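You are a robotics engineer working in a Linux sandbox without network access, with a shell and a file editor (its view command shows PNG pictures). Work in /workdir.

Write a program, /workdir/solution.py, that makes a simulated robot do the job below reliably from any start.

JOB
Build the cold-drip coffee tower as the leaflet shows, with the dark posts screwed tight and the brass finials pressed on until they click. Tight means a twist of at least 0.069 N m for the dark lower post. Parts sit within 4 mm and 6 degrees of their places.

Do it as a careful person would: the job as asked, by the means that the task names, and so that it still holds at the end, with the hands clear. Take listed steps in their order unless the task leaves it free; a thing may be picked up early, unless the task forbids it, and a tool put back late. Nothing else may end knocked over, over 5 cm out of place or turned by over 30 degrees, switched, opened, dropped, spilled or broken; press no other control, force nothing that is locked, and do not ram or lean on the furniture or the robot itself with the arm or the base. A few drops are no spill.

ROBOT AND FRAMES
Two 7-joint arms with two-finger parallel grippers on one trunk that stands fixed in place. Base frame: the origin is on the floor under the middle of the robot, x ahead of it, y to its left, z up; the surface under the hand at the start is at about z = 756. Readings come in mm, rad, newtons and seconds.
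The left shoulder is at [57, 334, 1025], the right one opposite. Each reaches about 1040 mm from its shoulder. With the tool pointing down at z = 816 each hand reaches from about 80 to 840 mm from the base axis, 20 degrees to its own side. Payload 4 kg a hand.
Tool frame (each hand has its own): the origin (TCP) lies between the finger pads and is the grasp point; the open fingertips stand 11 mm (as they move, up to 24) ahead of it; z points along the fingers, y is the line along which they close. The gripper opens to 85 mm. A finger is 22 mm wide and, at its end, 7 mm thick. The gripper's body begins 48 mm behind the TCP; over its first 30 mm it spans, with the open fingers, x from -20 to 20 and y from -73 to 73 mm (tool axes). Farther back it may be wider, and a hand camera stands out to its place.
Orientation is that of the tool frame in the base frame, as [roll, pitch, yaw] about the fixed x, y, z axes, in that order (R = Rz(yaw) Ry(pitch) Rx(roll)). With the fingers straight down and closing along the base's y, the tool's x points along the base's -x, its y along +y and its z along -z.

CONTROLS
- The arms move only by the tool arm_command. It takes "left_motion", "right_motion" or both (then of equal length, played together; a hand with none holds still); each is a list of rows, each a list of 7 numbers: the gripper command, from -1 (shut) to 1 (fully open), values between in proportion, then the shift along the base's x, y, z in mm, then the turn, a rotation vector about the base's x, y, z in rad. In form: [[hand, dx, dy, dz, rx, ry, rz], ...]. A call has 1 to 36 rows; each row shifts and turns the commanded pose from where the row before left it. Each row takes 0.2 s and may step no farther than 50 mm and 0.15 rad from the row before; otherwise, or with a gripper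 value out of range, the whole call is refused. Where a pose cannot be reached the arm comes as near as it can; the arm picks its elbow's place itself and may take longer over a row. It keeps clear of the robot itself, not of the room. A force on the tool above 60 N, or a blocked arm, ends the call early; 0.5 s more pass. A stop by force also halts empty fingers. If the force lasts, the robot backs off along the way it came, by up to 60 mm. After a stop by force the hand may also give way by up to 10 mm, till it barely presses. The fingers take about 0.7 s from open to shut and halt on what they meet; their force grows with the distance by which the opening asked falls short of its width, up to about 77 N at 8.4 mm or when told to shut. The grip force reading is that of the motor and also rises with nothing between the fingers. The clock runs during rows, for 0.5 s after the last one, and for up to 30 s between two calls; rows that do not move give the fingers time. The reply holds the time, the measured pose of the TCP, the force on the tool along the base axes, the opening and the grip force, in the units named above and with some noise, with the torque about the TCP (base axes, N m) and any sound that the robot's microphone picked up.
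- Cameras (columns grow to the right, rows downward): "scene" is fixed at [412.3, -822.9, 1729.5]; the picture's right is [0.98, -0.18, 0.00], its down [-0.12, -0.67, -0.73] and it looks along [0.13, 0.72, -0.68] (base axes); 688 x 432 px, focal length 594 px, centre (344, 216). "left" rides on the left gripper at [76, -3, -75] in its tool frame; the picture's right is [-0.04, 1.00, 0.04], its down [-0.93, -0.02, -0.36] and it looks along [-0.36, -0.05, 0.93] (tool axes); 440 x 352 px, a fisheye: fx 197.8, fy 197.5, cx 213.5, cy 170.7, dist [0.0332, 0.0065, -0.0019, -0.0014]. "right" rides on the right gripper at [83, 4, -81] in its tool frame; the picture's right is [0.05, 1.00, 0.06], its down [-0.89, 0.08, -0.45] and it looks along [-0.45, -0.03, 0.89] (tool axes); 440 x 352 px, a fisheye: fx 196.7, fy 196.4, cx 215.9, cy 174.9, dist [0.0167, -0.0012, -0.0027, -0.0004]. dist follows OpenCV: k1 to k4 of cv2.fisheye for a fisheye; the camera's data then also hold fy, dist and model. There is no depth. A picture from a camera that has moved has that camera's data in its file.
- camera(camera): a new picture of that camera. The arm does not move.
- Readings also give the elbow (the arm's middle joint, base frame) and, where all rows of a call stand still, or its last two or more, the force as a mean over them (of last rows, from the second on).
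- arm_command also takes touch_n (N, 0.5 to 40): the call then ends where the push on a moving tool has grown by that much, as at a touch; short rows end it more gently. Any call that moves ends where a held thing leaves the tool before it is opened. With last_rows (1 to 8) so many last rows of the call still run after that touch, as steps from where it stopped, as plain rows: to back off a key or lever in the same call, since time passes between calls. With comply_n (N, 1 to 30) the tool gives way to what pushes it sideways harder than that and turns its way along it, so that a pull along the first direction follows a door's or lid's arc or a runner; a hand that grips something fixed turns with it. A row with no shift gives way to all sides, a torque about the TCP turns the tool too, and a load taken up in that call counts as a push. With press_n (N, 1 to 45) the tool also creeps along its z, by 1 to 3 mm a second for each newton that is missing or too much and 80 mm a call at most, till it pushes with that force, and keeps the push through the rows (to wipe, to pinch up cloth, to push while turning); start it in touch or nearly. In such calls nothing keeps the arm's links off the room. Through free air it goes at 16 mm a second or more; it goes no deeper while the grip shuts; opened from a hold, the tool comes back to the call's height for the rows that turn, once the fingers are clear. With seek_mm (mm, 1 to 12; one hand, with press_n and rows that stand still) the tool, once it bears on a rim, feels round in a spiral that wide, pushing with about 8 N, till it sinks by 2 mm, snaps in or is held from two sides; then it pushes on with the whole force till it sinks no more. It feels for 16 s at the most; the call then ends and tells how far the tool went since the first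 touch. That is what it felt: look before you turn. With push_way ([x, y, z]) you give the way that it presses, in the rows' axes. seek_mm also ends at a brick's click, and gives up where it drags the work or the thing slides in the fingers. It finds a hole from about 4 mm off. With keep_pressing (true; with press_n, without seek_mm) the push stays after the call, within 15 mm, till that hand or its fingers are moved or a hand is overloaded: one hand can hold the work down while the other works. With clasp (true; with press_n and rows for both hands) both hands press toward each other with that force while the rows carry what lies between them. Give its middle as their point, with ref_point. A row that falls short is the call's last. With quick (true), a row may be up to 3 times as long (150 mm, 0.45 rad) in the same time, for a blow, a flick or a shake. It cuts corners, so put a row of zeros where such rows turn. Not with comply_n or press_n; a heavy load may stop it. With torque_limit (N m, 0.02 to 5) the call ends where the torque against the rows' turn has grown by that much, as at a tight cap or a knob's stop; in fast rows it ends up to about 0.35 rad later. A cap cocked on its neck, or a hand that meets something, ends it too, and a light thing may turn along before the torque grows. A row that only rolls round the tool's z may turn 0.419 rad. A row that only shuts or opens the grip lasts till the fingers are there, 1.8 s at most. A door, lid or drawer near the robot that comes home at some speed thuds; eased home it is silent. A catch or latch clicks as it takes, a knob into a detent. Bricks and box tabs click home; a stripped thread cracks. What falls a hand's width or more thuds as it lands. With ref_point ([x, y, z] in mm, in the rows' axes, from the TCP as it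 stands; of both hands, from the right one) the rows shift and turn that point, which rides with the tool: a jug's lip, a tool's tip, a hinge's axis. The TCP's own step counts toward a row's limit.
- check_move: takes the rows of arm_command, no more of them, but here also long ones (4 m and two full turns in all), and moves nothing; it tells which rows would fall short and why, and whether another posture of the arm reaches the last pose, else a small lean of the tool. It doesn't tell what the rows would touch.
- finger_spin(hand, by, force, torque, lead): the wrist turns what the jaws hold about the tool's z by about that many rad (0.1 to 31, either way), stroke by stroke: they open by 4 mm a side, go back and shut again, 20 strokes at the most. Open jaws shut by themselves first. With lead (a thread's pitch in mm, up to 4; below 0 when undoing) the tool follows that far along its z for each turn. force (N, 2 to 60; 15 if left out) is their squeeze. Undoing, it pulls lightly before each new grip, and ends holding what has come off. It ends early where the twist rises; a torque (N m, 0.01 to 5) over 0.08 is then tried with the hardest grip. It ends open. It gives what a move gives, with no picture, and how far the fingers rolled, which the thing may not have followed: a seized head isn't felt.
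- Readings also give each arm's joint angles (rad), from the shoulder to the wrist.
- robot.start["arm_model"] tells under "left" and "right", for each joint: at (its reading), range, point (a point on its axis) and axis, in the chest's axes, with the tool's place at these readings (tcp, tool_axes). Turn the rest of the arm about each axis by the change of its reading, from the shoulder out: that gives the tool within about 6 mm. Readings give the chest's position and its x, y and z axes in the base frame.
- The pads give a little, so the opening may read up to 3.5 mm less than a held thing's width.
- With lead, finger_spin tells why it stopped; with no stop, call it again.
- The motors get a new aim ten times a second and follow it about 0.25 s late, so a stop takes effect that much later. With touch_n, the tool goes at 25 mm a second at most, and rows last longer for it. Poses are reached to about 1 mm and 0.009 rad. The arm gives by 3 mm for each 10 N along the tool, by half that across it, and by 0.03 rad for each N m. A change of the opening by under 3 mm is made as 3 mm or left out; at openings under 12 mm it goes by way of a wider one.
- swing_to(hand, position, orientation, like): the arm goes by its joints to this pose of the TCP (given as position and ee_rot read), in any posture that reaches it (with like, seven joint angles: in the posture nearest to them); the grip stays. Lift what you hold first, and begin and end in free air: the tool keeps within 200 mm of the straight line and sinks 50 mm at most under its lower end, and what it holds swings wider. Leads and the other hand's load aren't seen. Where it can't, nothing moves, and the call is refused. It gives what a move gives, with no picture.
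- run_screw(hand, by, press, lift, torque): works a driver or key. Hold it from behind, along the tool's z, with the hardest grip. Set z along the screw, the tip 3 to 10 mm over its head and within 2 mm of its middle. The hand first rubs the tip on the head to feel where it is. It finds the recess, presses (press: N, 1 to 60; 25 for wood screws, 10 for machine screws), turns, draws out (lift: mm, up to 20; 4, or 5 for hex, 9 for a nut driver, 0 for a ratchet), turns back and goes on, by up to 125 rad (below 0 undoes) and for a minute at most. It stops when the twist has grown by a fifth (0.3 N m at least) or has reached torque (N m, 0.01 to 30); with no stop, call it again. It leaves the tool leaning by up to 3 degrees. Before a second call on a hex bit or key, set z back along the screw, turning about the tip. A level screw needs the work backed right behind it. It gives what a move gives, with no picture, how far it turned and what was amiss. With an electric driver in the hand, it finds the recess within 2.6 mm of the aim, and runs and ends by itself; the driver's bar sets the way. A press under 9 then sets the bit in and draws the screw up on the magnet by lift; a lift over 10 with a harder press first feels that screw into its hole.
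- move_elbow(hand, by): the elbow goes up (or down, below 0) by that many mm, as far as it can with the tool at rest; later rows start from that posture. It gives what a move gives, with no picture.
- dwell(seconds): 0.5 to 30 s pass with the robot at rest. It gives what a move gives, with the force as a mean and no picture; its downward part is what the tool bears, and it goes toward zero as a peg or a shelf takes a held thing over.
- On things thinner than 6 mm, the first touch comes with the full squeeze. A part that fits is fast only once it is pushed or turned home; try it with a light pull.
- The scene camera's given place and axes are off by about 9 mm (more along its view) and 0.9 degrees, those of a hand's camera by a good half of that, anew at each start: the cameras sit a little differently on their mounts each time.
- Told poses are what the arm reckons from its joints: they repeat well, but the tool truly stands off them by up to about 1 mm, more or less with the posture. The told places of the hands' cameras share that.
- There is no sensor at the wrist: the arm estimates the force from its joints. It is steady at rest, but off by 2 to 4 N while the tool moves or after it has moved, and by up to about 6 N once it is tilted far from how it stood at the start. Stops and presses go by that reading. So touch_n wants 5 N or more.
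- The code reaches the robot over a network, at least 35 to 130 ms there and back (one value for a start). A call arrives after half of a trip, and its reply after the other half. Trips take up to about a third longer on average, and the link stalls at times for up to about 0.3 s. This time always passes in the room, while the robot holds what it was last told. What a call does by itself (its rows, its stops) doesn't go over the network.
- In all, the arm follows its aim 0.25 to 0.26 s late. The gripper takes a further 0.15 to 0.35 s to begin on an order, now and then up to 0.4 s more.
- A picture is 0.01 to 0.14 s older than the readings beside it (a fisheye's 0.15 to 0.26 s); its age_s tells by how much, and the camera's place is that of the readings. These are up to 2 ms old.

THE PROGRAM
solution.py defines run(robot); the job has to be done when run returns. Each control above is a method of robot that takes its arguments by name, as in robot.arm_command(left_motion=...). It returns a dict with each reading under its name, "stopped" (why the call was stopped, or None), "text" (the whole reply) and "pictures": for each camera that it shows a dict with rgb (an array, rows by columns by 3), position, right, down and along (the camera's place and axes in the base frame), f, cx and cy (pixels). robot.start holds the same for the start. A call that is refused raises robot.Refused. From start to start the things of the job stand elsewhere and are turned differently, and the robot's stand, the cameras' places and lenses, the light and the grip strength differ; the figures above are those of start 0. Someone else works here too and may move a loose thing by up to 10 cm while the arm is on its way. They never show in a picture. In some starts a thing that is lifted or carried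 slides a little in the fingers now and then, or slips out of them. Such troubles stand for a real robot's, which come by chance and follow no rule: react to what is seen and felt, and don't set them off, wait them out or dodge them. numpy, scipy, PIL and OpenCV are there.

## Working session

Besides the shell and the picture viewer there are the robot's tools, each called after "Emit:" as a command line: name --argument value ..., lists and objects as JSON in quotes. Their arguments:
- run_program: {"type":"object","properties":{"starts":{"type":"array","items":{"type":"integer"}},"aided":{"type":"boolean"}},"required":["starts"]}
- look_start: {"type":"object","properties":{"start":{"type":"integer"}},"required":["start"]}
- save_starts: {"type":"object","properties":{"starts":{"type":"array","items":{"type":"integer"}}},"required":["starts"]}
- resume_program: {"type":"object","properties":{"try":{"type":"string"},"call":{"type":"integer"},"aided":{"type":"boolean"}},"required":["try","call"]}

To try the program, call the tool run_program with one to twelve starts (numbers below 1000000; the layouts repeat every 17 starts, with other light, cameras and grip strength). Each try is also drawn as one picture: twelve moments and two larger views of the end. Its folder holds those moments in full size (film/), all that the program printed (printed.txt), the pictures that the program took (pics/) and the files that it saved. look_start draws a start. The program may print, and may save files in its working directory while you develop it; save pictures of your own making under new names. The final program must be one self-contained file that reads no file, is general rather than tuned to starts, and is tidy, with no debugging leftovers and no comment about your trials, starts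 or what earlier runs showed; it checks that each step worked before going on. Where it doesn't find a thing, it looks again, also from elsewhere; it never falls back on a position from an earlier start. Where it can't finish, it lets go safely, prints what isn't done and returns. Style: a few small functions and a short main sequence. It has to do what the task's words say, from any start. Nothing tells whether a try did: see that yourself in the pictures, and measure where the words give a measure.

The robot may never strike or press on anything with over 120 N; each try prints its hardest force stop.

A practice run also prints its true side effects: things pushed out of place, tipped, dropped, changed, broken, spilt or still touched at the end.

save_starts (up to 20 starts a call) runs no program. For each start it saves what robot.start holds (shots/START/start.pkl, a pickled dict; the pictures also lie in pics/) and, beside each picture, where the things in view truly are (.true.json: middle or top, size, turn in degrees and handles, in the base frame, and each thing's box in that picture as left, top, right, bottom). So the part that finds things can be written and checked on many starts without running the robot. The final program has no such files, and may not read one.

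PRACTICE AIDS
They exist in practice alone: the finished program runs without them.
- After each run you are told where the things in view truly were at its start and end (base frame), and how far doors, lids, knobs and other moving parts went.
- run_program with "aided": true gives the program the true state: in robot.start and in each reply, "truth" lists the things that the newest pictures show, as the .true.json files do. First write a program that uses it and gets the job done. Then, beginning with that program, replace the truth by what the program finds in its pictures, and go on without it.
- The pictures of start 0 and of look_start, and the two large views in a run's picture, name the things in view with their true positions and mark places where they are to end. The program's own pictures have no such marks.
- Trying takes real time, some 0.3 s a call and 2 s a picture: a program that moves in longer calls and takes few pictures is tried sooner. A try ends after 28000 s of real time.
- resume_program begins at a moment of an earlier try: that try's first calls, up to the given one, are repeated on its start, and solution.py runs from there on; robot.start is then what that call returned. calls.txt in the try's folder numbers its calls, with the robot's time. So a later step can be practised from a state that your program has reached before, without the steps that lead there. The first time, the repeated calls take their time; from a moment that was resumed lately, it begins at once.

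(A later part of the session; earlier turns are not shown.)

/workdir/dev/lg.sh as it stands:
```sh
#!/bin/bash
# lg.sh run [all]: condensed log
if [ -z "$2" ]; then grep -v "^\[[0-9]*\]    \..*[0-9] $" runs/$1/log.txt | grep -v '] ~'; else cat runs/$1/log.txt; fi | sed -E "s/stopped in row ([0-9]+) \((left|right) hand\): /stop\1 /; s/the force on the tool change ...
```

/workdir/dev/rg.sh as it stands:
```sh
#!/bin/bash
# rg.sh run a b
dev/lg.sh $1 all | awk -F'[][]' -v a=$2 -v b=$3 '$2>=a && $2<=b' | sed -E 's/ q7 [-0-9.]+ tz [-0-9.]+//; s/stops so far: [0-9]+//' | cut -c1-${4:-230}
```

Emit:
run_program --starts '[44,42,43,46,47,49,50,53,54,55,56,57]'

```text
start 44: the program ran to its end; ended at 1851 s after 638 calls; force stops 0; side effects: none; picture: runs/023_start44/film.png
truly, at the start (base frame, mm): tower base middle [547.0, -76.0, 792.0], turned -91.0 degrees; pale upper post middle [521.0, -238.0, 839.0], turned -91.0 degrees; pale upper post middle [507.0, -299.0, 839.0], turned -31.0 degrees; pale upper post middle [534.0, -340.0, 839.0], turned 29.0 degrees; round shelf middle [640.0, 103.0, 791.0], turned -91.0 degrees; round shelf middle [497.0, 201.0, 791.0], turned -114.0 degrees; small glass carafe middle [459.0, 77.0, 814.0], turned -91.0 degrees; china funnel middle [668.0, -400.0, 787.0], turned -143.0 degrees; glass brew chamber middle [703.0, -178.0, 815.0], turned 177.0 degrees; lift-out filter middle [714.0, -305.0, 821.0], turned -131.0 degrees; glass water globe middle [677.0, 252.0, 820.0], turned -91.0 degrees; globe lid middle [627.0, -325.0, 789.0], turned 56.0 degrees; dark lower post middle [445.0, -236.0, 847.0], turned -91.0 degrees; brass finial middle [560.0, -397.0, 786.0], turned -170.0 degrees; dark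 lower post middle [421.0, -287.0, 847.0], turned 101.0 degrees; brass finial middle [427.0, -468.0, 775.0], turned -94.0 degrees
truly, at the end (base frame, mm): tower base middle [547.0, -76.0, 792.0], turned -91.0 degrees; pale upper post middle [609.0, -77.0, 976.0], turned -152.0 degrees; pale upper post middle [515.0, -130.0, 976.0], turned -60.0 degrees; pale upper post middle [516.0, -22.0, 976.0], turned -12.0 degrees; round shelf middle [546.0, -76.0, 1025.0], turned 149.0 degrees; round shelf middle [547.0, -77.0, 907.0], turned 29.0 degrees; small glass carafe middle [548.0, -76.0, 834.0], turned -61.0 degrees; glass brew chamber middle [548.0, -76.0, 935.0], turned -155.0 degrees; lift-out filter middle [547.0, -76.0, 945.0], turned -122.0 degrees; glass water globe middle [546.0, -77.0, 1058.0], turned -82.0 degrees; globe lid middle [547.0, -77.0, 1110.0], turned 5.0 degrees; dark lower post middle [515.0, -130.0, 868.0], turned 47.0 degrees; brass finial middle [515.0, -130.0, 1042.0], turned -120.0 degrees; dark lower post middle [609.0, -77.0, 868.0], turned 13.0 degrees; brass finial middle [608.0, -77.0, 1042.0], turned -115.0 degrees; dark lower post middle [516.0, -22.0, 868.0], turned -162.0 degrees

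start 42: the program ran to its end; ended at 2057 s after 634 calls; force stops 0; side effects: none; picture: runs/023_start42/film.png
truly, at the start (base frame, mm): tower base middle [622.0, -114.0, 789.0], turned -95.0 degrees; pale upper post middle [586.0, -270.0, 836.0], turned -95.0 degrees; pale upper post middle [569.0, -323.0, 836.0], turned 79.0 degrees; pale upper post middle [561.0, -361.0, 836.0], turned 53.0 degrees; round shelf middle [725.0, 55.0, 788.0], turned -95.0 degrees; round shelf middle [586.0, 193.0, 788.0], turned -162.0 degrees; small glass carafe middle [546.0, 42.0, 811.0], turned -95.0 degrees; china funnel middle [663.0, -344.0, 785.0], turned 37.0 degrees; glass brew chamber middle [817.0, -202.0, 800.0], turned -86.0 degrees; lift-out filter middle [621.0, -466.0, 818.0], turned 93.0 degrees; glass water globe middle [772.0, 199.0, 817.0], turned -95.0 degrees; globe lid middle [701.0, -438.0, 787.0], turned -77.0 degrees; dark lower post middle [511.0, -264.0, 843.0], turned -95.0 degrees; brass finial middle [614.0, -304.0, 784.0], turned 157.0 degrees; dark lower post middle [501.0, -310.0, 843.0], turned -38.0 degrees; brass finial middle [723.0, -312.0, 784.0], turned -112.0 degrees
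truly, at the end (base frame, mm): tower base middle [623.0, -113.0, 789.0], turned -96.0 degrees; pale upper post middle [587.0, -164.0, 970.0], turned -151.0 degrees; pale upper post middle [684.0, -120.0, 970.0], turned 54.0 degrees; pale upper post middle [598.0, -57.0, 970.0], turned 7.0 degrees; round shelf middle [623.0, -114.0, 902.0], turned -96.0 degrees; round shelf middle [623.0, -114.0, 1019.0], turned 144.0 degrees; small glass carafe middle [624.0, -114.0, 831.0], turned -132.0 degrees; glass brew chamber middle [624.0, -115.0, 930.0], turned -145.0 degrees; lift-out filter middle [623.0, -115.0, 940.0], turned 127.0 degrees; glass water globe middle [623.0, -114.0, 1051.0], turned -82.0 degrees; globe lid middle [623.0, -114.0, 1102.0], turned 7.0 degrees; dark lower post middle [587.0, -163.0, 864.0], turned 6.0 degrees; brass finial middle [587.0, -164.0, 1035.0], turned -159.0 degrees; dark lower post middle [598.0, -57.0, 864.0], turned -146.0 degrees; brass finial middle [684.0, -120.0, 1035.0], turned -119.0 degrees; dark lower post middle [684.0, -120.0, 864.0], turned 79.0 degrees

start 43: the program ran to its end; ended at 1870 s after 601 calls; force stops 0; side effects: none; picture: runs/023_start43/film.png
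truly, at the start (base frame, mm): tower base middle [615.0, 54.0, 786.0], turned -85.0 degrees; pale upper post middle [605.0, -133.0, 834.0], turned -92.0 degrees; pale upper post middle [621.0, -183.0, 834.0], turned -77.0 degrees; pale upper post middle [590.0, -239.0, 834.0], turned 175.0 degrees; round shelf middle [689.0, 243.0, 785.0], turned -85.0 degrees; round shelf middle [526.0, 349.0, 785.0], turned -127.0 degrees; small glass carafe middle [511.0, 198.0, 808.0], turned -85.0 degrees; china funnel middle [805.0, -147.0, 781.0], turned 120.0 degrees; glass brew chamber middle [838.0, -63.0, 801.0], turned 86.0 degrees; lift-out filter middle [661.0, -155.0, 816.0], turned -7.0 degrees; glass water globe middle [711.0, 397.0, 814.0], turned -85.0 degrees; globe lid middle [743.0, -279.0, 783.0], turned 36.0 degrees; dark lower post middle [531.0, -131.0, 842.0], turned -90.0 degrees; brass finial middle [713.0, -219.0, 781.0], turned -94.0 degrees; dark lower post middle [520.0, -185.0, 842.0], turned 86.0 degrees; brass finial middle [726.0, -113.0, 781.0], turned 61.0 degrees
truly, at the end (base frame, mm): tower base middle [616.0, 54.0, 786.0], turned -85.0 degrees; pale upper post middle [679.0, 60.0, 972.0], turned -87.0 degrees; pale upper post middle [590.0, -4.0, 972.0], turned -112.0 degrees; pale upper post middle [580.0, 105.0, 972.0], turned -76.0 degrees; round shelf middle [617.0, 54.0, 902.0], turned -85.0 degrees; round shelf middle [616.0, 54.0, 1022.0], turned 35.0 degrees; small glass carafe middle [617.0, 54.0, 829.0], turned -125.0 degrees; glass brew chamber middle [617.0, 53.0, 930.0], turned 178.0 degrees; lift-out filter middle [617.0, 53.0, 941.0], turned 8.0 degrees; glass water globe middle [616.0, 54.0, 1055.0], turned -141.0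 degrees; globe lid middle [617.0, 54.0, 1107.0], turned 10.0 degrees; dark lower post middle [580.0, 106.0, 863.0], turned -171.0 degrees; brass finial middle [590.0, -4.0, 1039.0], turned -79.0 degrees; dark lower post middle [679.0, 60.0, 863.0], turned -65.0 degrees; brass finial middle [580.0, 106.0, 1039.0], turned 76.0 degrees; dark lower post middle [590.0, -3.0, 863.0], turned 67.0 degrees

start 46: the program ran to its end; ended at 2005 s after 607 calls; force stops 0; side effects: none; picture: runs/023_start46/film.png
truly, at the start (base frame, mm): tower base middle [625.0, 98.0, 793.0], turned -88.0 degrees; pale upper post middle [579.0, -71.0, 843.0], turned -118.0 degrees; pale upper post middle [618.0, -122.0, 843.0], turned -129.0 degrees; pale upper post middle [599.0, -198.0, 843.0], turned 137.0 degrees; round shelf middle [712.0, 291.0, 792.0], turned -88.0 degrees; round shelf middle [559.0, 397.0, 792.0], turned -117.0 degrees; small glass carafe middle [524.0, 254.0, 816.0], turned -88.0 degrees; china funnel middle [765.0, -128.0, 788.0], turned -120.0 degrees; glass brew chamber middle [771.0, 69.0, 818.0], turned -95.0 degrees; lift-out filter middle [856.0, -181.0, 812.0], turned -34.0 degrees; glass water globe middle [743.0, 451.0, 823.0], turned -88.0 degrees; globe lid middle [690.0, -141.0, 790.0], turned 158.0 degrees; dark lower post middle [539.0, -80.0, 851.0], turned 21.0 degrees; brass finial middle [667.0, -264.0, 788.0], turned 168.0 degrees; dark lower post middle [536.0, -145.0, 851.0], turned 145.0 degrees; brass finial middle [553.0, -280.0, 788.0], turned 156.0 degrees
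truly, at the end (base frame, mm): tower base middle [625.0, 98.0, 793.0], turned -88.0 degrees; pale upper post middle [591.0, 154.0, 987.0], turned -96.0 degrees; pale upper post middle [595.0, 39.0, 987.0], turned -157.0 degrees; pale upper post middle [692.0, 100.0, 987.0], turned 179.0 degrees; round shelf middle [626.0, 97.0, 1039.0], turned -88.0 degrees; round shelf middle [626.0, 97.0, 914.0], turned 32.0 degrees; small glass carafe middle [626.0, 97.0, 838.0], turned 94.0 degrees; glass brew chamber middle [627.0, 97.0, 944.0], turned -83.0 degrees; lift-out filter middle [627.0, 97.0, 954.0], turned 68.0 degrees; glass water globe middle [626.0, 97.0, 1074.0], turned -147.0 degrees; globe lid middle [627.0, 97.0, 1128.0], turned 130.0 degrees; dark lower post middle [590.0, 154.0, 873.0], turned -172.0 degrees; brass finial middle [595.0, 39.0, 1057.0], turned 161.0 degrees; dark lower post middle [594.0, 39.0, 873.0], turned -119.0 degrees; brass finial middle [692.0, 100.0, 1057.0], turned 109.0 degrees; dark lower post middle [691.0, 100.0, 873.0], turned 91.0 degrees

start 47: the program ran to its end; ended at 1727 s after 592 calls; force stops 0; side effects: none; picture: runs/023_start47/film.png
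truly, at the start (base frame, mm): tower base middle [486.0, 35.0, 791.0], turned -101.0 degrees; pale upper post middle [431.0, -121.0, 839.0], turned -101.0 degrees; pale upper post middle [422.0, -153.0, 839.0], turned 88.0 degrees; pale upper post middle [417.0, -220.0, 839.0], turned -5.0 degrees; round shelf middle [611.0, 198.0, 790.0], turned -101.0 degrees; round shelf middle [502.0, 334.0, 790.0], turned 103.0 degrees; small glass carafe middle [426.0, 204.0, 813.0], turned -101.0 degrees; china funnel middle [642.0, -269.0, 775.0], turned -169.0 degrees; glass brew chamber middle [575.0, -109.0, 814.0], turned 78.0 degrees; lift-out filter middle [456.0, -166.0, 821.0], turned -46.0 degrees; glass water globe middle [675.0, 340.0, 819.0], turned -101.0 degrees; globe lid middle [348.0, -297.0, 788.0], turned -2.0 degrees; dark lower post middle [359.0, -129.0, 847.0], turned -105.0 degrees; brass finial middle [450.0, -273.0, 786.0], turned 19.0 degrees; dark lower post middle [350.0, -178.0, 847.0], turned 84.0 degrees; brass finial middle [288.0, -172.0, 774.0], turned 35.0 degrees
truly, at the end (base frame, mm): tower base middle [486.0, 35.0, 791.0], turned -101.0 degrees; pale upper post middle [549.0, 23.0, 977.0], turned -13.0 degrees; pale upper post middle [466.0, 95.0, 977.0], turned 166.0 degrees; pale upper post middle [445.0, -12.0, 977.0], turned 134.0 degrees; round shelf middle [487.0, 35.0, 907.0], turned 139.0 degrees; round shelf middle [487.0, 35.0, 1028.0], turned -101.0 degrees; small glass carafe middle [486.0, 36.0, 834.0], turned -33.0 degrees; glass brew chamber middle [487.0, 35.0, 936.0], turned 86.0 degrees; lift-out filter middle [487.0, 35.0, 946.0], turned -88.0 degrees; glass water globe middle [488.0, 35.0, 1061.0], turned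 177.0 degrees; globe lid middle [488.0, 34.0, 1113.0], turned -104.0 degrees; dark lower post middle [445.0, -13.0, 868.0], turned -74.0 degrees; brass finial middle [445.0, -12.0, 1045.0], turned -42.0 degrees; dark lower post middle [549.0, 23.0, 868.0], turned -6.0 degrees; brass finial middle [549.0, 23.0, 1045.0], turned -117.0 degrees; dark lower post middle [466.0, 95.0, 868.0], turned -1.0 degrees

start 49: the program ran to its end; ended at 1759 s after 575 calls; force stops 0; side effects: none; picture: runs/023_start49/film.png
truly, at the start (base frame, mm): tower base middle [479.0, 196.0, 788.0], turned -82.0 degrees; pale upper post middle [478.0, 33.0, 835.0], turned -82.0 degrees; pale upper post middle [460.0, -26.0, 835.0], turned -32.0 degrees; pale upper post middle [499.0, -91.0, 835.0], turned 127.0 degrees; round shelf middle [542.0, 387.0, 787.0], turned -82.0 degrees; round shelf middle [362.0, 484.0, 787.0], turned 147.0 degrees; small glass carafe middle [368.0, 333.0, 809.0], turned -82.0 degrees; china funnel middle [646.0, -145.0, 783.0], turned -48.0 degrees; glass brew chamber middle [558.0, 86.0, 811.0], turned -75.0 degrees; lift-out filter middle [532.0, -12.0, 817.0], turned -173.0 degrees; glass water globe middle [556.0, 540.0, 816.0], turned -82.0 degrees; globe lid middle [501.0, -143.0, 785.0], turned 58.0 degrees; dark lower post middle [403.0, 22.0, 843.0], turned -82.0 degrees; brass finial middle [417.0, -188.0, 782.0], turned 179.0 degrees; dark lower post middle [401.0, -22.0, 843.0], turned 50.0 degrees; brass finial middle [398.0, -134.0, 782.0], turned 138.0 degrees
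truly, at the end (base frame, mm): tower base middle [479.0, 196.0, 788.0], turned -81.0 degrees; pale upper post middle [440.0, 245.0, 971.0], turned -34.0 degrees; pale upper post middle [456.0, 138.0, 971.0], turned 166.0 degrees; round shelf middle [478.0, 196.0, 902.0], turned -81.0 degrees; round shelf middle [479.0, 196.0, 1021.0], turned -81.0 degrees; small glass carafe middle [478.0, 197.0, 830.0], turned 167.0 degrees; glass brew chamber middle [479.0, 196.0, 930.0], turned -66.0 degrees; lift-out filter middle [479.0, 197.0, 940.0], turned -65.0 degrees; glass water globe middle [478.0, 197.0, 1054.0], turned -160.0 degrees; globe lid middle [478.0, 197.0, 1105.0], turned 105.0 degrees; dark lower post middle [456.0, 138.0, 864.0], turned -23.0 degrees; brass finial middle [456.0, 138.0, 1038.0], turned -172.0 degrees; dark lower post middle [440.0, 245.0, 864.0], turned 168.0 degrees; brass finial middle [440.0, 245.0, 1038.0], turned -104.0 degrees; dark lower post middle [540.0, 206.0, 864.0], turned -84.0 degrees; brass finial middle [540.0, 206.0, 1038.0], turned -38.0 degrees

start 50: the program ran to its end; ended at 2445 s after 809 calls; force stops 0; side effects: none; picture: runs/023_start50/film.png
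truly, at the start (base frame, mm): tower base middle [549.0, -137.0, 784.0], turned -101.0 degrees; pale upper post middle [494.0, -291.0, 831.0], turned -101.0 degrees; pale upper post middle [471.0, -336.0, 831.0], turned -100.0 degrees; pale upper post middle [485.0, -409.0, 831.0], turned 169.0 degrees; round shelf middle [672.0, 23.0, 783.0], turned -101.0 degrees; round shelf middle [553.0, 175.0, 783.0], turned 72.0 degrees; small glass carafe middle [489.0, 30.0, 806.0], turned -101.0 degrees; china funnel middle [578.0, -505.0, 779.0], turned -137.0 degrees; glass brew chamber middle [672.0, -237.0, 807.0], turned -125.0 degrees; lift-out filter middle [560.0, -339.0, 813.0], turned -175.0 degrees; glass water globe middle [735.0, 164.0, 812.0], turned -101.0 degrees; globe lid middle [628.0, -422.0, 781.0], turned 10.0 degrees; dark lower post middle [420.0, -276.0, 839.0], turned -101.0 degrees; brass finial middle [514.0, -508.0, 779.0], turned 32.0 degrees; dark lower post middle [405.0, -356.0, 839.0], turned -52.0 degrees; brass finial middle [345.0, -329.0, 765.0], turned 83.0 degrees
truly, at the end (base frame, mm): tower base middle [548.0, -136.0, 784.0], turned -102.0 degrees; pale upper post middle [495.0, -290.0, 831.0], turned -101.0 degrees; pale upper post middle [472.0, -336.0, 831.0], turned -100.0 degrees; pale upper post middle [485.0, -409.0, 831.0], turned 169.0 degrees; round shelf middle [672.0, 23.0, 783.0], turned -101.0 degrees; round shelf middle [548.0, -137.0, 899.0], turned -102.0 degrees; small glass carafe middle [548.0, -137.0, 827.0], turned -74.0 degrees; glass brew chamber middle [548.0, -138.0, 927.0], turned 162.0 degrees; lift-out filter middle [549.0, -137.0, 937.0], turned -117.0 degrees; glass water globe middle [735.0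, 164.0, 812.0], turned -101.0 degrees; globe lid middle [628.0, -422.0, 781.0], turned 10.0 degrees; dark lower post middle [506.0, -183.0, 860.0], turned 6.0 degrees; brass finial middle [514.0, -508.0, 779.0], turned 32.0 degrees; dark lower post middle [528.0, -77.0, 860.0], turned -94.0 degrees; brass finial middle [345.0, -329.0, 765.0], turned 83.0 degrees; dark lower post middle [609.0, -149.0, 860.0], turned -40.0 degrees
Not done: filter, pale post, pale post, pale post, shelf, finial, finial, finial, globe, lid. Stopped at the first of these: it was not found.

start 53: the program ran to its end; ended at 1704 s after 535 calls; force stops 0; side effects: none; picture: runs/023_start53/film.png
truly, at the start (base frame, mm): tower base middle [624.0, -32.0, 778.0], turned -100.0 degrees; pale upper post middle [575.0, -183.0, 824.0], turned -100.0 degrees; pale upper post middle [574.0, -250.0, 824.0], turned -102.0 degrees; pale upper post middle [564.0, -302.0, 824.0], turned -96.0 degrees; round shelf middle [740.0, 126.0, 778.0], turned -100.0 degrees; round shelf middle [601.0, 266.0, 778.0], turned -2.0 degrees; small glass carafe middle [563.0, 128.0, 800.0], turned -100.0 degrees; china funnel middle [614.0, -293.0, 774.0], turned -122.0 degrees; glass brew chamber middle [689.0, -241.0, 801.0], turned -47.0 degrees; lift-out filter middle [467.0, -352.0, 807.0], turned -85.0 degrees; glass water globe middle [799.0, 264.0, 806.0], turned -100.0 degrees; globe lid middle [664.0, -379.0, 776.0], turned -148.0 degrees; dark lower post middle [502.0, -171.0, 832.0], turned -100.0 degrees; brass finial middle [764.0, -331.0, 762.0], turned 46.0 degrees; dark lower post middle [507.0, -225.0, 832.0], turned -77.0 degrees; brass finial middle [418.0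, -321.0, 762.0], turned -165.0 degrees
truly, at the end (base frame, mm): tower base middle [624.0, -33.0, 778.0], turned -102.0 degrees; pale upper post middle [605.0, 25.0, 957.0], turned -112.0 degrees; pale upper post middle [584.0, -78.0, 957.0], turned -154.0 degrees; pale upper post middle [684.0, -45.0, 957.0], turned -119.0 degrees; round shelf middle [625.0, -33.0, 890.0], turned -102.0 degrees; round shelf middle [602.0, 265.0, 778.0], turned -2.0 degrees; small glass carafe middle [625.0, -34.0, 820.0], turned -81.0 degrees; china funnel middle [625.0, -33.0, 859.0], turned 7.0 degrees; glass brew chamber middle [625.0, -33.0, 918.0], turned -60.0 degrees; lift-out filter middle [625.0, -34.0, 927.0], turned -147.0 degrees; glass water globe middle [615.0, 250.0, 826.0], turned 1.0 degrees; globe lid middle [665.0, -379.0, 776.0], turned -148.0 degrees; dark lower post middle [583.0, -78.0, 852.0], turned 162.0 degrees; brass finial middle [764.0, -331.0, 762.0], turned 46.0 degrees; dark lower post middle [605.0, 25.0, 852.0], turned 102.0 degrees; brass finial middle [418.0, -321.0, 762.0], turned -165.0 degrees
Not done: shelf, finial, finial, finial, globe, lid. Stopped at the first of these: no hand can get at it.

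start 54: the program ran to its end; ended at 1963 s after 659 calls; force stops 0; side effects: none; picture: runs/023_start54/film.png
truly, at the start (base frame, mm): tower base middle [495.0, 94.0, 774.0], turned -89.0 degrees; pale upper post middle [470.0, -88.0, 821.0], turned -81.0 degrees; pale upper post middle [450.0, -125.0, 821.0], turned -139.0 degrees; pale upper post middle [494.0, -175.0, 821.0], turned 0.0 degrees; round shelf middle [584.0, 277.0, 773.0], turned -89.0 degrees; round shelf middle [438.0, 372.0, 773.0], turned -59.0 degrees; small glass carafe middle [402.0, 246.0, 796.0], turned -89.0 degrees; china funnel middle [517.0, -249.0, 769.0], turned 24.0 degrees; glass brew chamber middle [640.0, 71.0, 797.0], turned -170.0 degrees; lift-out filter middle [419.0, -238.0, 803.0], turned -58.0 degrees; glass water globe middle [617.0, 429.0, 802.0], turned -89.0 degrees; globe lid middle [647.0, -177.0, 771.0], turned -110.0 degrees; dark lower post middle [397.0, -70.0, 829.0], turned -89.0 degrees; brass finial middle [363.0, -206.0, 769.0], turned -83.0 degrees; dark lower post middle [401.0, -105.0, 829.0], turned 11.0 degrees; brass finial middle [477.0, -276.0, 769.0], turned -4.0 degrees
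truly, at the end (base frame, mm): tower base middle [496.0, 94.0, 774.0], turned -89.0 degrees; pale upper post middle [464.0, 148.0, 959.0], turned -111.0 degrees; pale upper post middle [559.0, 95.0, 959.0], turned -58.0 degrees; pale upper post middle [465.0, 38.0, 959.0], turned -51.0 degrees; round shelf middle [496.0, 94.0, 890.0], turned -89.0 degrees; round shelf middle [496.0, 94.0, 1009.0], turned 151.0 degrees; small glass carafe middle [496.0, 94.0, 817.0], turned 141.0 degrees; glass brew chamber middle [496.0, 93.0, 918.0], turned 131.0 degrees; lift-out filter middle [496.0, 93.0, 928.0], turned 23.0 degrees; glass water globe middle [496.0, 94.0, 1042.0], turned -59.0 degrees; globe lid middle [496.0, 93.0, 1095.0], turned -10.0 degrees; dark lower post middle [465.0, 38.0, 850.0], turned -79.0 degrees; brass finial middle [464.0, 148.0, 1026.0], turned 86.0 degrees; dark lower post middle [463.0, 148.0, 850.0], turned -138.0 degrees; brass finial middle [559.0, 95.0, 1026.0], turned -51.0 degrees; dark lower post middle [559.0, 95.0, 850.0], turned -98.0 degrees

start 55: the program ran to its end; ended at 1829 s after 577 calls; force stops 0; side effects: none; picture: runs/023_start55/film.png
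truly, at the start (base frame, mm): tower base middle [619.0, 118.0, 779.0], turned -83.0 degrees; pale upper post middle [605.0, -56.0, 827.0], turned -14.0 degrees; pale upper post middle [630.0, -95.0, 827.0], turned 45.0 degrees; pale upper post middle [615.0, -183.0, 827.0], turned 157.0 degrees; round shelf middle [687.0, 314.0, 778.0], turned -83.0 degrees; round shelf middle [508.0, 413.0, 778.0], turned -153.0 degrees; small glass carafe middle [507.0, 261.0, 801.0], turned -83.0 degrees; china funnel middle [855.0, -144.0, 762.0], turned 5.0 degrees; glass brew chamber middle [792.0, 41.0, 803.0], turned -73.0 degrees; lift-out filter middle [514.0, -165.0, 809.0], turned 7.0 degrees; glass water globe middle [703.0, 472.0, 808.0], turned -83.0 degrees; globe lid middle [737.0, -52.0, 776.0], turned 15.0 degrees; dark lower post middle [524.0, -64.0, 836.0], turned 153.0 degrees; brass finial middle [661.0, -167.0, 773.0], turned -139.0 degrees; dark lower post middle [548.0, -135.0, 836.0], turned -177.0 degrees; brass finial middle [749.0, -135.0, 773.0], turned -81.0 degrees
truly, at the end (base frame, mm): tower base middle [620.0, 117.0, 779.0], turned -83.0 degrees; pale upper post middle [581.0, 169.0, 968.0], turned 13.0 degrees; pale upper post middle [684.0, 125.0, 968.0], turned 50.0 degrees; pale upper post middle [594.0, 58.0, 968.0], turned -97.0 degrees; round shelf middle [620.0, 117.0, 897.0], turned -83.0 degrees; round shelf middle [620.0, 117.0, 1019.0], turned 37.0 degrees; small glass carafe middle [619.0, 118.0, 823.0], turned -76.0 degrees; glass brew chamber middle [620.0, 117.0, 926.0], turned -166.0 degrees; lift-out filter middle [621.0, 117.0, 936.0], turned 54.0 degrees; glass water globe middle [621.0, 117.0, 1053.0], turned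 -98.0 degrees; globe lid middle [621.0, 118.0, 1107.0], turned -18.0 degrees; dark lower post middle [594.0, 58.0, 857.0], turned 116.0 degrees; brass finial middle [581.0, 169.0, 1037.0], turned -151.0 degrees; dark lower post middle [581.0, 169.0, 857.0], turned -123.0 degrees; brass finial middle [594.0, 58.0, 1037.0], turned -65.0 degrees; dark lower post middle [684.0, 125.0, 857.0], turned 53.0 degrees

start 56: the program ran to its end; ended at 1896 s after 640 calls; force stops 0; side effects: none; picture: runs/023_start56/film.png
truly, at the start (base frame, mm): tower base middle [487.0, 72.0, 778.0], turned -93.0 degrees; pale upper post middle [440.0, -114.0, 827.0], turned 40.0 degrees; pale upper post middle [444.0, -168.0, 827.0], turned 170.0 degrees; pale upper post middle [456.0, -200.0, 827.0], turned 121.0 degrees; round shelf middle [591.0, 255.0, 777.0], turned -93.0 degrees; round shelf middle [421.0, 375.0, 777.0], turned -146.0 degrees; small glass carafe middle [401.0, 235.0, 801.0], turned -93.0 degrees; china funnel middle [674.0, -215.0, 767.0], turned -116.0 degrees; glass brew chamber middle [575.0, -85.0, 803.0], turned 78.0 degrees; lift-out filter middle [442.0, -294.0, 809.0], turned 88.0 degrees; glass water globe middle [636.0, 409.0, 808.0], turned -93.0 degrees; globe lid middle [578.0, -308.0, 775.0], turned 91.0 degrees; dark lower post middle [366.0, -113.0, 836.0], turned 171.0 degrees; brass finial middle [314.0, -159.0, 761.0], turned 109.0 degrees; dark lower post middle [350.0, -155.0, 836.0], turned 114.0 degrees; brass finial middle [608.0, -133.0, 773.0], turned -152.0 degrees
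truly, at the end (base frame, mm): tower base middle [486.0, 71.0, 778.0], turned -93.0 degrees; pale upper post middle [457.0, 129.0, 970.0], turned 137.0 degrees; pale upper post middle [451.0, 16.0, 970.0], turned -91.0 degrees; pale upper post middle [552.0, 68.0, 970.0], turned 179.0 degrees; round shelf middle [487.0, 71.0, 898.0], turned 27.0 degrees; round shelf middle [487.0, 71.0, 1022.0], turned 27.0 degrees; small glass carafe middle [487.0, 70.0, 823.0], turned 104.0 degrees; glass brew chamber middle [486.0, 71.0, 928.0], turned 58.0 degrees; lift-out filter middle [486.0, 71.0, 938.0], turned -174.0 degrees; glass water globe middle [487.0, 71.0, 1057.0], turned -76.0 degrees; globe lid middle [488.0, 70.0, 1111.0], turned -131.0 degrees; dark lower post middle [451.0, 16.0, 858.0], turned -42.0 degrees; brass finial middle [457.0, 129.0, 1040.0], turned 176.0 degrees; dark lower post middle [552.0, 68.0, 858.0], turned 31.0 degrees; brass finial middle [451.0, 16.0, 1040.0], turned -165.0 degrees; dark lower post middle [457.0, 129.0, 858.0], turned -177.0 degrees

start 57: the program ran to its end; ended at 1646 s after 575 calls; force stops 0; side effects: none; picture: runs/023_start57/film.png
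truly, at the start (base frame, mm): tower base middle [561.0, 142.0, 773.0], turned -88.0 degrees; pale upper post middle [554.0, -36.0, 821.0], turned 125.0 degrees; pale upper post middle [544.0, -93.0, 821.0], turned 30.0 degrees; pale upper post middle [524.0, -144.0, 821.0], turned -103.0 degrees; round shelf middle [647.0, 328.0, 772.0], turned -88.0 degrees; round shelf middle [492.0, 425.0, 772.0], turned -24.0 degrees; small glass carafe middle [465.0, 293.0, 795.0], turned -88.0 degrees; china funnel middle [741.0, -133.0, 768.0], turned 166.0 degrees; glass brew chamber middle [688.0, 38.0, 797.0], turned -25.0 degrees; lift-out filter middle [661.0, -76.0, 803.0], turned 153.0 degrees; glass water globe middle [677.0, 482.0, 802.0], turned -88.0 degrees; globe lid middle [680.0, -197.0, 770.0], turned -167.0 degrees; dark lower post middle [444.0, -38.0, 829.0], turned -83.0 degrees; brass finial middle [596.0, -146.0, 768.0], turned -44.0 degrees; dark lower post middle [458.0, -74.0, 829.0], turned -86.0 degrees; brass finial middle [495.0, -221.0, 768.0], turned -105.0 degrees
truly, at the end (base frame, mm): tower base middle [561.0, 147.0, 773.0], turned -93.0 degrees; pale upper post middle [526.0, 93.0, 960.0], turned 162.0 degrees; pale upper post middle [532.0, 203.0, 960.0], turned 97.0 degrees; pale upper post middle [625.0, 143.0, 960.0], turned -56.0 degrees; round shelf middle [561.0, 146.0, 890.0], turned -93.0 degrees; round shelf middle [561.0, 146.0, 1011.0], turned 147.0 degrees; small glass carafe middle [562.0, 146.0, 817.0], turned -11.0 degrees; glass brew chamber middle [561.0, 146.0, 919.0], turned -99.0 degrees; lift-out filter middle [561.0, 147.0, 929.0], turned 150.0 degrees; glass water globe middle [562.0, 146.0, 1044.0], turned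 -82.0 degrees; globe lid middle [563.0, 146.0, 1096.0], turned 170.0 degrees; dark lower post middle [532.0, 203.0, 850.0], turned 62.0 degrees; brass finial middle [625.0, 143.0, 1028.0], turned -107.0 degrees; dark lower post middle [526.0, 93.0, 850.0], turned 9.0 degrees; brass finial middle [526.0, 93.0, 1028.0], turned -88.0 degrees; dark lower post middle [625.0, 143.0, 850.0], turned 47.0 degrees
```

```bash
cd /workdir && python dev/sm.py 023 | cut -c1-900
```

```text
## 42 q3 1.81 q7 3.06 setbacks 2 
  <dark post right 0.2 t15>|[121] gap [0.6 -0.4 8.6]|[122] sought [1 1.4 -0.7]|
  <dark post right 0.27 t15>|[165] load [0, 0, 1] [0, 0, 0] 0.26 T?|
  <carafe right 0.45 t0>|[202] seen [0.7 0.1 -0] 0.06 T?|[202] !! it is not where it was|[216] revisit carafe [-0 0.4 11.1] 0.01 T?|[216] found carafe [600.2 17.3 812.5] 0.0 0.7 T?|
  <shelf left 0.84 t12>|[286] TURNED 1.08 0.46|
  <chamber right 2.32 t75>|[322] placed [0.1 -2.2 0.9] [-2.8 1.1] 4.48 0.55 T?|
  <finial right 4.92 t45>|[451] seen [1 0.8 -0] 0.35 T?|[454] load [-0.1 -0.4 -0.1] [0, 0, 0] 0.15 T?|[457] load [0, 0, 2] [0, 0, 0] 0.24 T?|[462] !! no hand can bring it to its place|
  <finial left 5.08 t90>|
  <finial right 4.17 t45>
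## 43 q3 1.64 q7 2.92 setbacks 0 
  <shelf left 0.47 t0>|[264] gap [-0.6 -0.2 27]|[265] sought [-0.6 -0.3 2.2]|
  <chamber right 1.55 t75>|[300] placed [0.1 -1.6 0.7] [-3.3 0.4] 4.3 0.61 T?|
  <pale post right 0.42 t30>|[366] gap [-0.1 -0.2 4.4]|[367] sought [-0.3 -0.4 0.6]|
  <pale post left 0.46 t30>|[386] seen [0.1 -0.6 -0] 0.34 T?|
  <finial right 3.9 t45>|
  <finial right 3.92 t45>|
  <finial right 3.97 t45>
## 44 q3 1.26 q7 3.06 setbacks 1 
  <ASIDEfinial right 6.43 t45>|[70] load [0, 0, 0] [0, 0, 0] 0.24 T?|
  <shelf left 0.49 t0>|[274] gap [-0.2 0.1 34.6]|[275] sought [-0 0.2 0.1]|
  <shelf left 0.5 t0>|[427] . l 11r g52 t1383 [599.4 127 914.6] F [-0.4 -0.1 -0.8] w 51.5 0.0 [stop10 the held thing left the tool|[427] !! stop10 the held thing left the tool|[442] revisit shelf [0 0 0] 0 T?|[442] found shelf [638.9 103.5 790.9] 0.0 0.65 T?|
  <finial right 2.96 t0>|[483] load [0, 0, 1] [0, 0, 0] 0.26 T?|
  <finial right 3.15 t0>|[520] load [0, 0, 0] [0, 0, 0] 0.24 T?
## 46 q3 1.4 q7 2.99 setbacks 0 
  <dark post right 0.2 t15>|[72] gap [-0.8 0.2 7.2]|[73] sought [-0.5 -0.7 0.5]|
  <dark post left 0.23 t15>|[121] gap [0.1 0.4 7.5]|[122] sought [-0.4 1.2 0.5]|[158] revisit pale post [-0.3 0 0] 0.39 T?|
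  <chamber right 1.2 t60>|
  <filter right 3.39 t45>|[324] gap [-0 0.4 2.3]|
  <finial right 3.56 t45>|
  <finial left 3.67 t45>|[491] load [-0.3 -0.5 0.2] [0, 0, 0] 0.21 T?|[494] load [0, 0, -2] [0, 0, 0] 0.21 T?|
  <finial left 3.89 t45>
## 47 q3 3.05 q7 2.88 setbacks 0 
  <finial left 4.56 t0>
## 49 q3 1.43 q7 2.98 setbacks 0 
  <funnel right 1.46 t15>|[224] SLID [0, 0, 6] [0, 0, 0] 0.48 T?|
  <finial right 3.97 t45>|
  <lid left 2.01 t0>|[562] SLID [0, 0, 5] [0, 0, 0] 0.48 T?|[564] gap [-0.1 -0.5 4.3]
## 50 q3 1.76 q7 3.06 setbacks 8 
  <filter right 2.59 t0>|[322] placed [2.7 -0.7 1] [-0.9 -3.8] 6.24 0.55 T?|[322] !! it does not sit in its place|[337] revisit filter [0 0 0] 0 T?|[395] !! it was not found|[464] !! it was not found|[531] !! it was not found|[600] !! it was not found|[668] !! it was not found
## 53 q3 1.27 q7 2.94 setbacks 8 [61] revisit shelf [-0.7 -1.4 30.3] 0.2 T?|
  <globe left 0.47 t30>|[423] gap [1.4 0.7 23.2]|[424] sought [0.9 -0 23.4]|[425] sought [-0.5 -0 23.5]|[426] sought [-1.5 -0.2 23.6]|[427] sought [-2.1 -0.3 23.2]|[429] !! no hand can bring it to its place|[443] !! no hand can get at it|[457] !! no hand can get at it|[471] !! no hand can get at it|[486] !! no hand can get at it|[501] !! no hand can get at it
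## 54 q3 3.07 q7 2.94 setbacks 1 
  <ASIDEfinial left 4.55 t45>|[73] load [0, 0, -2] [0, 0, 0] 0.06 T?|
  <filter right 2.98 t0>|[352] placed [1.2 -1.5 0.8] [-1.7 -1.9] 4.2 0.66 T?|
  <shelf left 0.37 t0>|[447] TURNED -2.54 0.48|
  <finial left 3.17 t0>|[511] . l 11r g13 t1602 [362.5 -206.1 950.8] F [1.2 -0.7 -2] w 7.6 0.0 [heard: thud, stop11 the held thing left the tool|[511] !! stop11 the held thing left the tool|[527] revisit finial [0 0 0] 0 T?|[527] found finial [365.9 -207.2 769.1] 0.0 0.75 T?|
  <finial left 3.16 t0>|[541] load [0, 0, 0] [0, 0, 0] 0.25 T?|
  <finial left 4.59 t45>|[580] load [0, 0, 1] [0, 0, 0] 0.16 T?
## 55 q3 1.39 q7 2.86 setbacks 0 
  <filter left 3.13 t15>|[313] gap [0.8 -0.5 10.3]|[314] sought [0.7 -0.4 0.4]|
  <pale post right 0.41 t30>|[356] seen [0.2 0 0] 0.35 T?|
  <finial right 3.71 t45>|[440] load [0, 0, -2] [0, 0, 0] 0.25 T?|
  <finial right 3.74 t45>|
  <finial left 3.95 t45>|[506] gap [0.1 -0.7 8.5]|[507] sought [0.4 -1 8.4]|[508] sought [3.2 1.7 -1.2]
## 56 q3 2.91 q7 2.92 setbacks 1 
  <shelf left 0.43 t0>|[265] gap [-0.3 1.1 36.7]|[266] sought [0.3 0.8 34.1]|[270] gap [0.2 0.3 37.1]|[271] sought [0.4 0.4 36.8]|[272] sought [-0.5 1.6 2.8]|
  <chamber right 0.13 t0>|[291] seen [0.5 0.4 0] 0.04 T?|[291] !! it is not where it was|[305] revisit chamber [1.6 -0.5 11.8] 0.0 T?|[305] found chamber [490.9 -73.1 803.2] 0.0 0.64 T?|
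  <chamber left 0.1 t0>|[332] placed [-1.5 -0.9 0.6] [-1.1 2.3] 3.85 0.64 T?|
  <filter right 2.55 t0>|[360] placed [2.4 -1.3 1] [-1.7 -2.8] 5.71 0.61 T?
## 57 q3 1.25 q7 2.91 setbacks 0 
  <dark post left 0.22 t15>|[183] tower [1.7 5 -0] -2.96 0.67 T?|
  <finial left 3.98 t45>|
  <finial right 5.29 t30>
{'seen': [0.04, 0.36, 0.52], 'load': [0.06, 0.27, 0.47], 'seat': [0.45, 0.56, 0.66], 'tower': [0.46, 0.5, 0.61], 'placed': [0.44, 0.5, 0.6]}
```

```bash
cd /workdir && dev/rg.sh 023_start53 0 75 | cut -c1-260 | grep -v '^\[[0-9]*\] \. ' | head -60; echo ......; dev/rg.sh 023_start53 395 445 | cut -c1-220 | grep -v '^\[[0-9]*\] \. '
```

```text
[53] ~ found shelf [739.9 126.1 777.2] 0.0 0.71 T?
[53] ~ found shelf [625. -30.6 755.3] 0.0 0.58 T?
[53] ~ found carafe [562. 129.1 799.2] 0.0 0.67 T?
[53] ~ found chamber [ 688.7 -241.6 800.5] 0.0 0.62 T?
[53] ~ found dark post [ 507. -224.9 830.9] 0.0 0.69 T?
[53] ~ found dark post [ 493.2 -274.2 830.9] 0.0 0.7 T?
[53] ~ found dark post [ 502.2 -170.6 830.9] 0.0 0.68 T?
[53] ~ found lid [ 664. -378.4 775. ] 0.0 0.75 T?
[53] ~ found funnel [ 613.9 -293. 773.7] 0.0 0.73 T?
[53] ~ found pale post [ 564. -301.5 823.1] 0.0 0.65 T?
[53] ~ found pale post [ 574.8 -183.2 823.1] 0.0 0.63 T?
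[53] ~ found pale post [ 574.1 -249.6 823.1] 0.0 0.58 T?
[53] ~ found filter [ 466.8 -351.9 806. ] 0.0 0.68 T?
[53] ~ found finial [ 418.2 -320.7 762.1] 0.0 0.77 T?
[53] ~ found finial [ 412.8 -396.2 762.1] 0.0 0.68 T?
[53] ~ found finial [ 763.7 -331.7 762.1] 0.0 0.68 T?
[53] ~ found globe [799.2 265.1 805.1] 0.0 0.71 T?
[61] revisit shelf [-0.7 -1.4 30.3] 0.2 T?
[61] ~ found shelf [747.5 132. 766.1] 0.0 0.53 T?
[67] ~ revisit dark post [0.2 0.2 0. ] 0.6 T?
[67] ~ revisit dark post [-0. -0.2 0. ] 0.63 T?
[67] ~ revisit dark post [-0.1 -0.1 0. ] 0.62 T?
[67] ~ revisit pale post [ 0.3 0.4 -0. ] 0.65 T?
[67] ~ revisit pale post [ 0.1 -0.3 -0. ] 0.61 T?
[67] == dark post right 0.13 tilt 0.0 [ 502.1 -170.7 761.6] [585.3 -79.2 786. ]
[69] seen [0.2 0.5 0. ] 0.56 T?
[72] load [ 0.5 -0.1 0.3] [0, 0, 0] 0.55 T?
[75] seat [-0.2 0. 0. ] -0.03 0.69 T?
[75] load [0, 0, 0] [0, 0, 0] 0.37 T?
......
[399] tower [-0.2 0.1 0. ] -0.07 0.66 T?
[399] placed [ 0.2 -0.2 0.9] [-0.3 -0.1] 1.11 0.61 T?
[407] tower [-0.6 0.2 0. ] 0.12 0.58 T?
[413] ~ revisit globe [-0.2 -0.3 2.9] 0.63 T?
[413] == globe left 0.47 tilt 30.0 [799. 264.7 764.6] [616. 251.5 761.6]
[415] seen [-0.5 -0.5 0. ] 0.53 T?
[418] load [-0.4 -0.8 1.1] [0, 0, 0] 0.54 T?
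[421] load [0, 0, -1] [0, 0, 0] 0.6 T?
[423] gap [ 1.4 0.7 23.2]
[424] sought [ 0.9 -0. 23.4]
[425] sought [-0.5 -0. 23.5]
[426] sought [-1.5 -0.2 23.6]
[427] sought [-2.1 -0.3 23.2]
[429] SETBACK no hand can bring it to its place
[437] tower [ 0. -0.1 0. ] 0.01 0.59 T?
[443] ~ revisit globe [-1.2 -1.2 11. ] 0.43 T?
[443] SETBACK no hand can get at it
```

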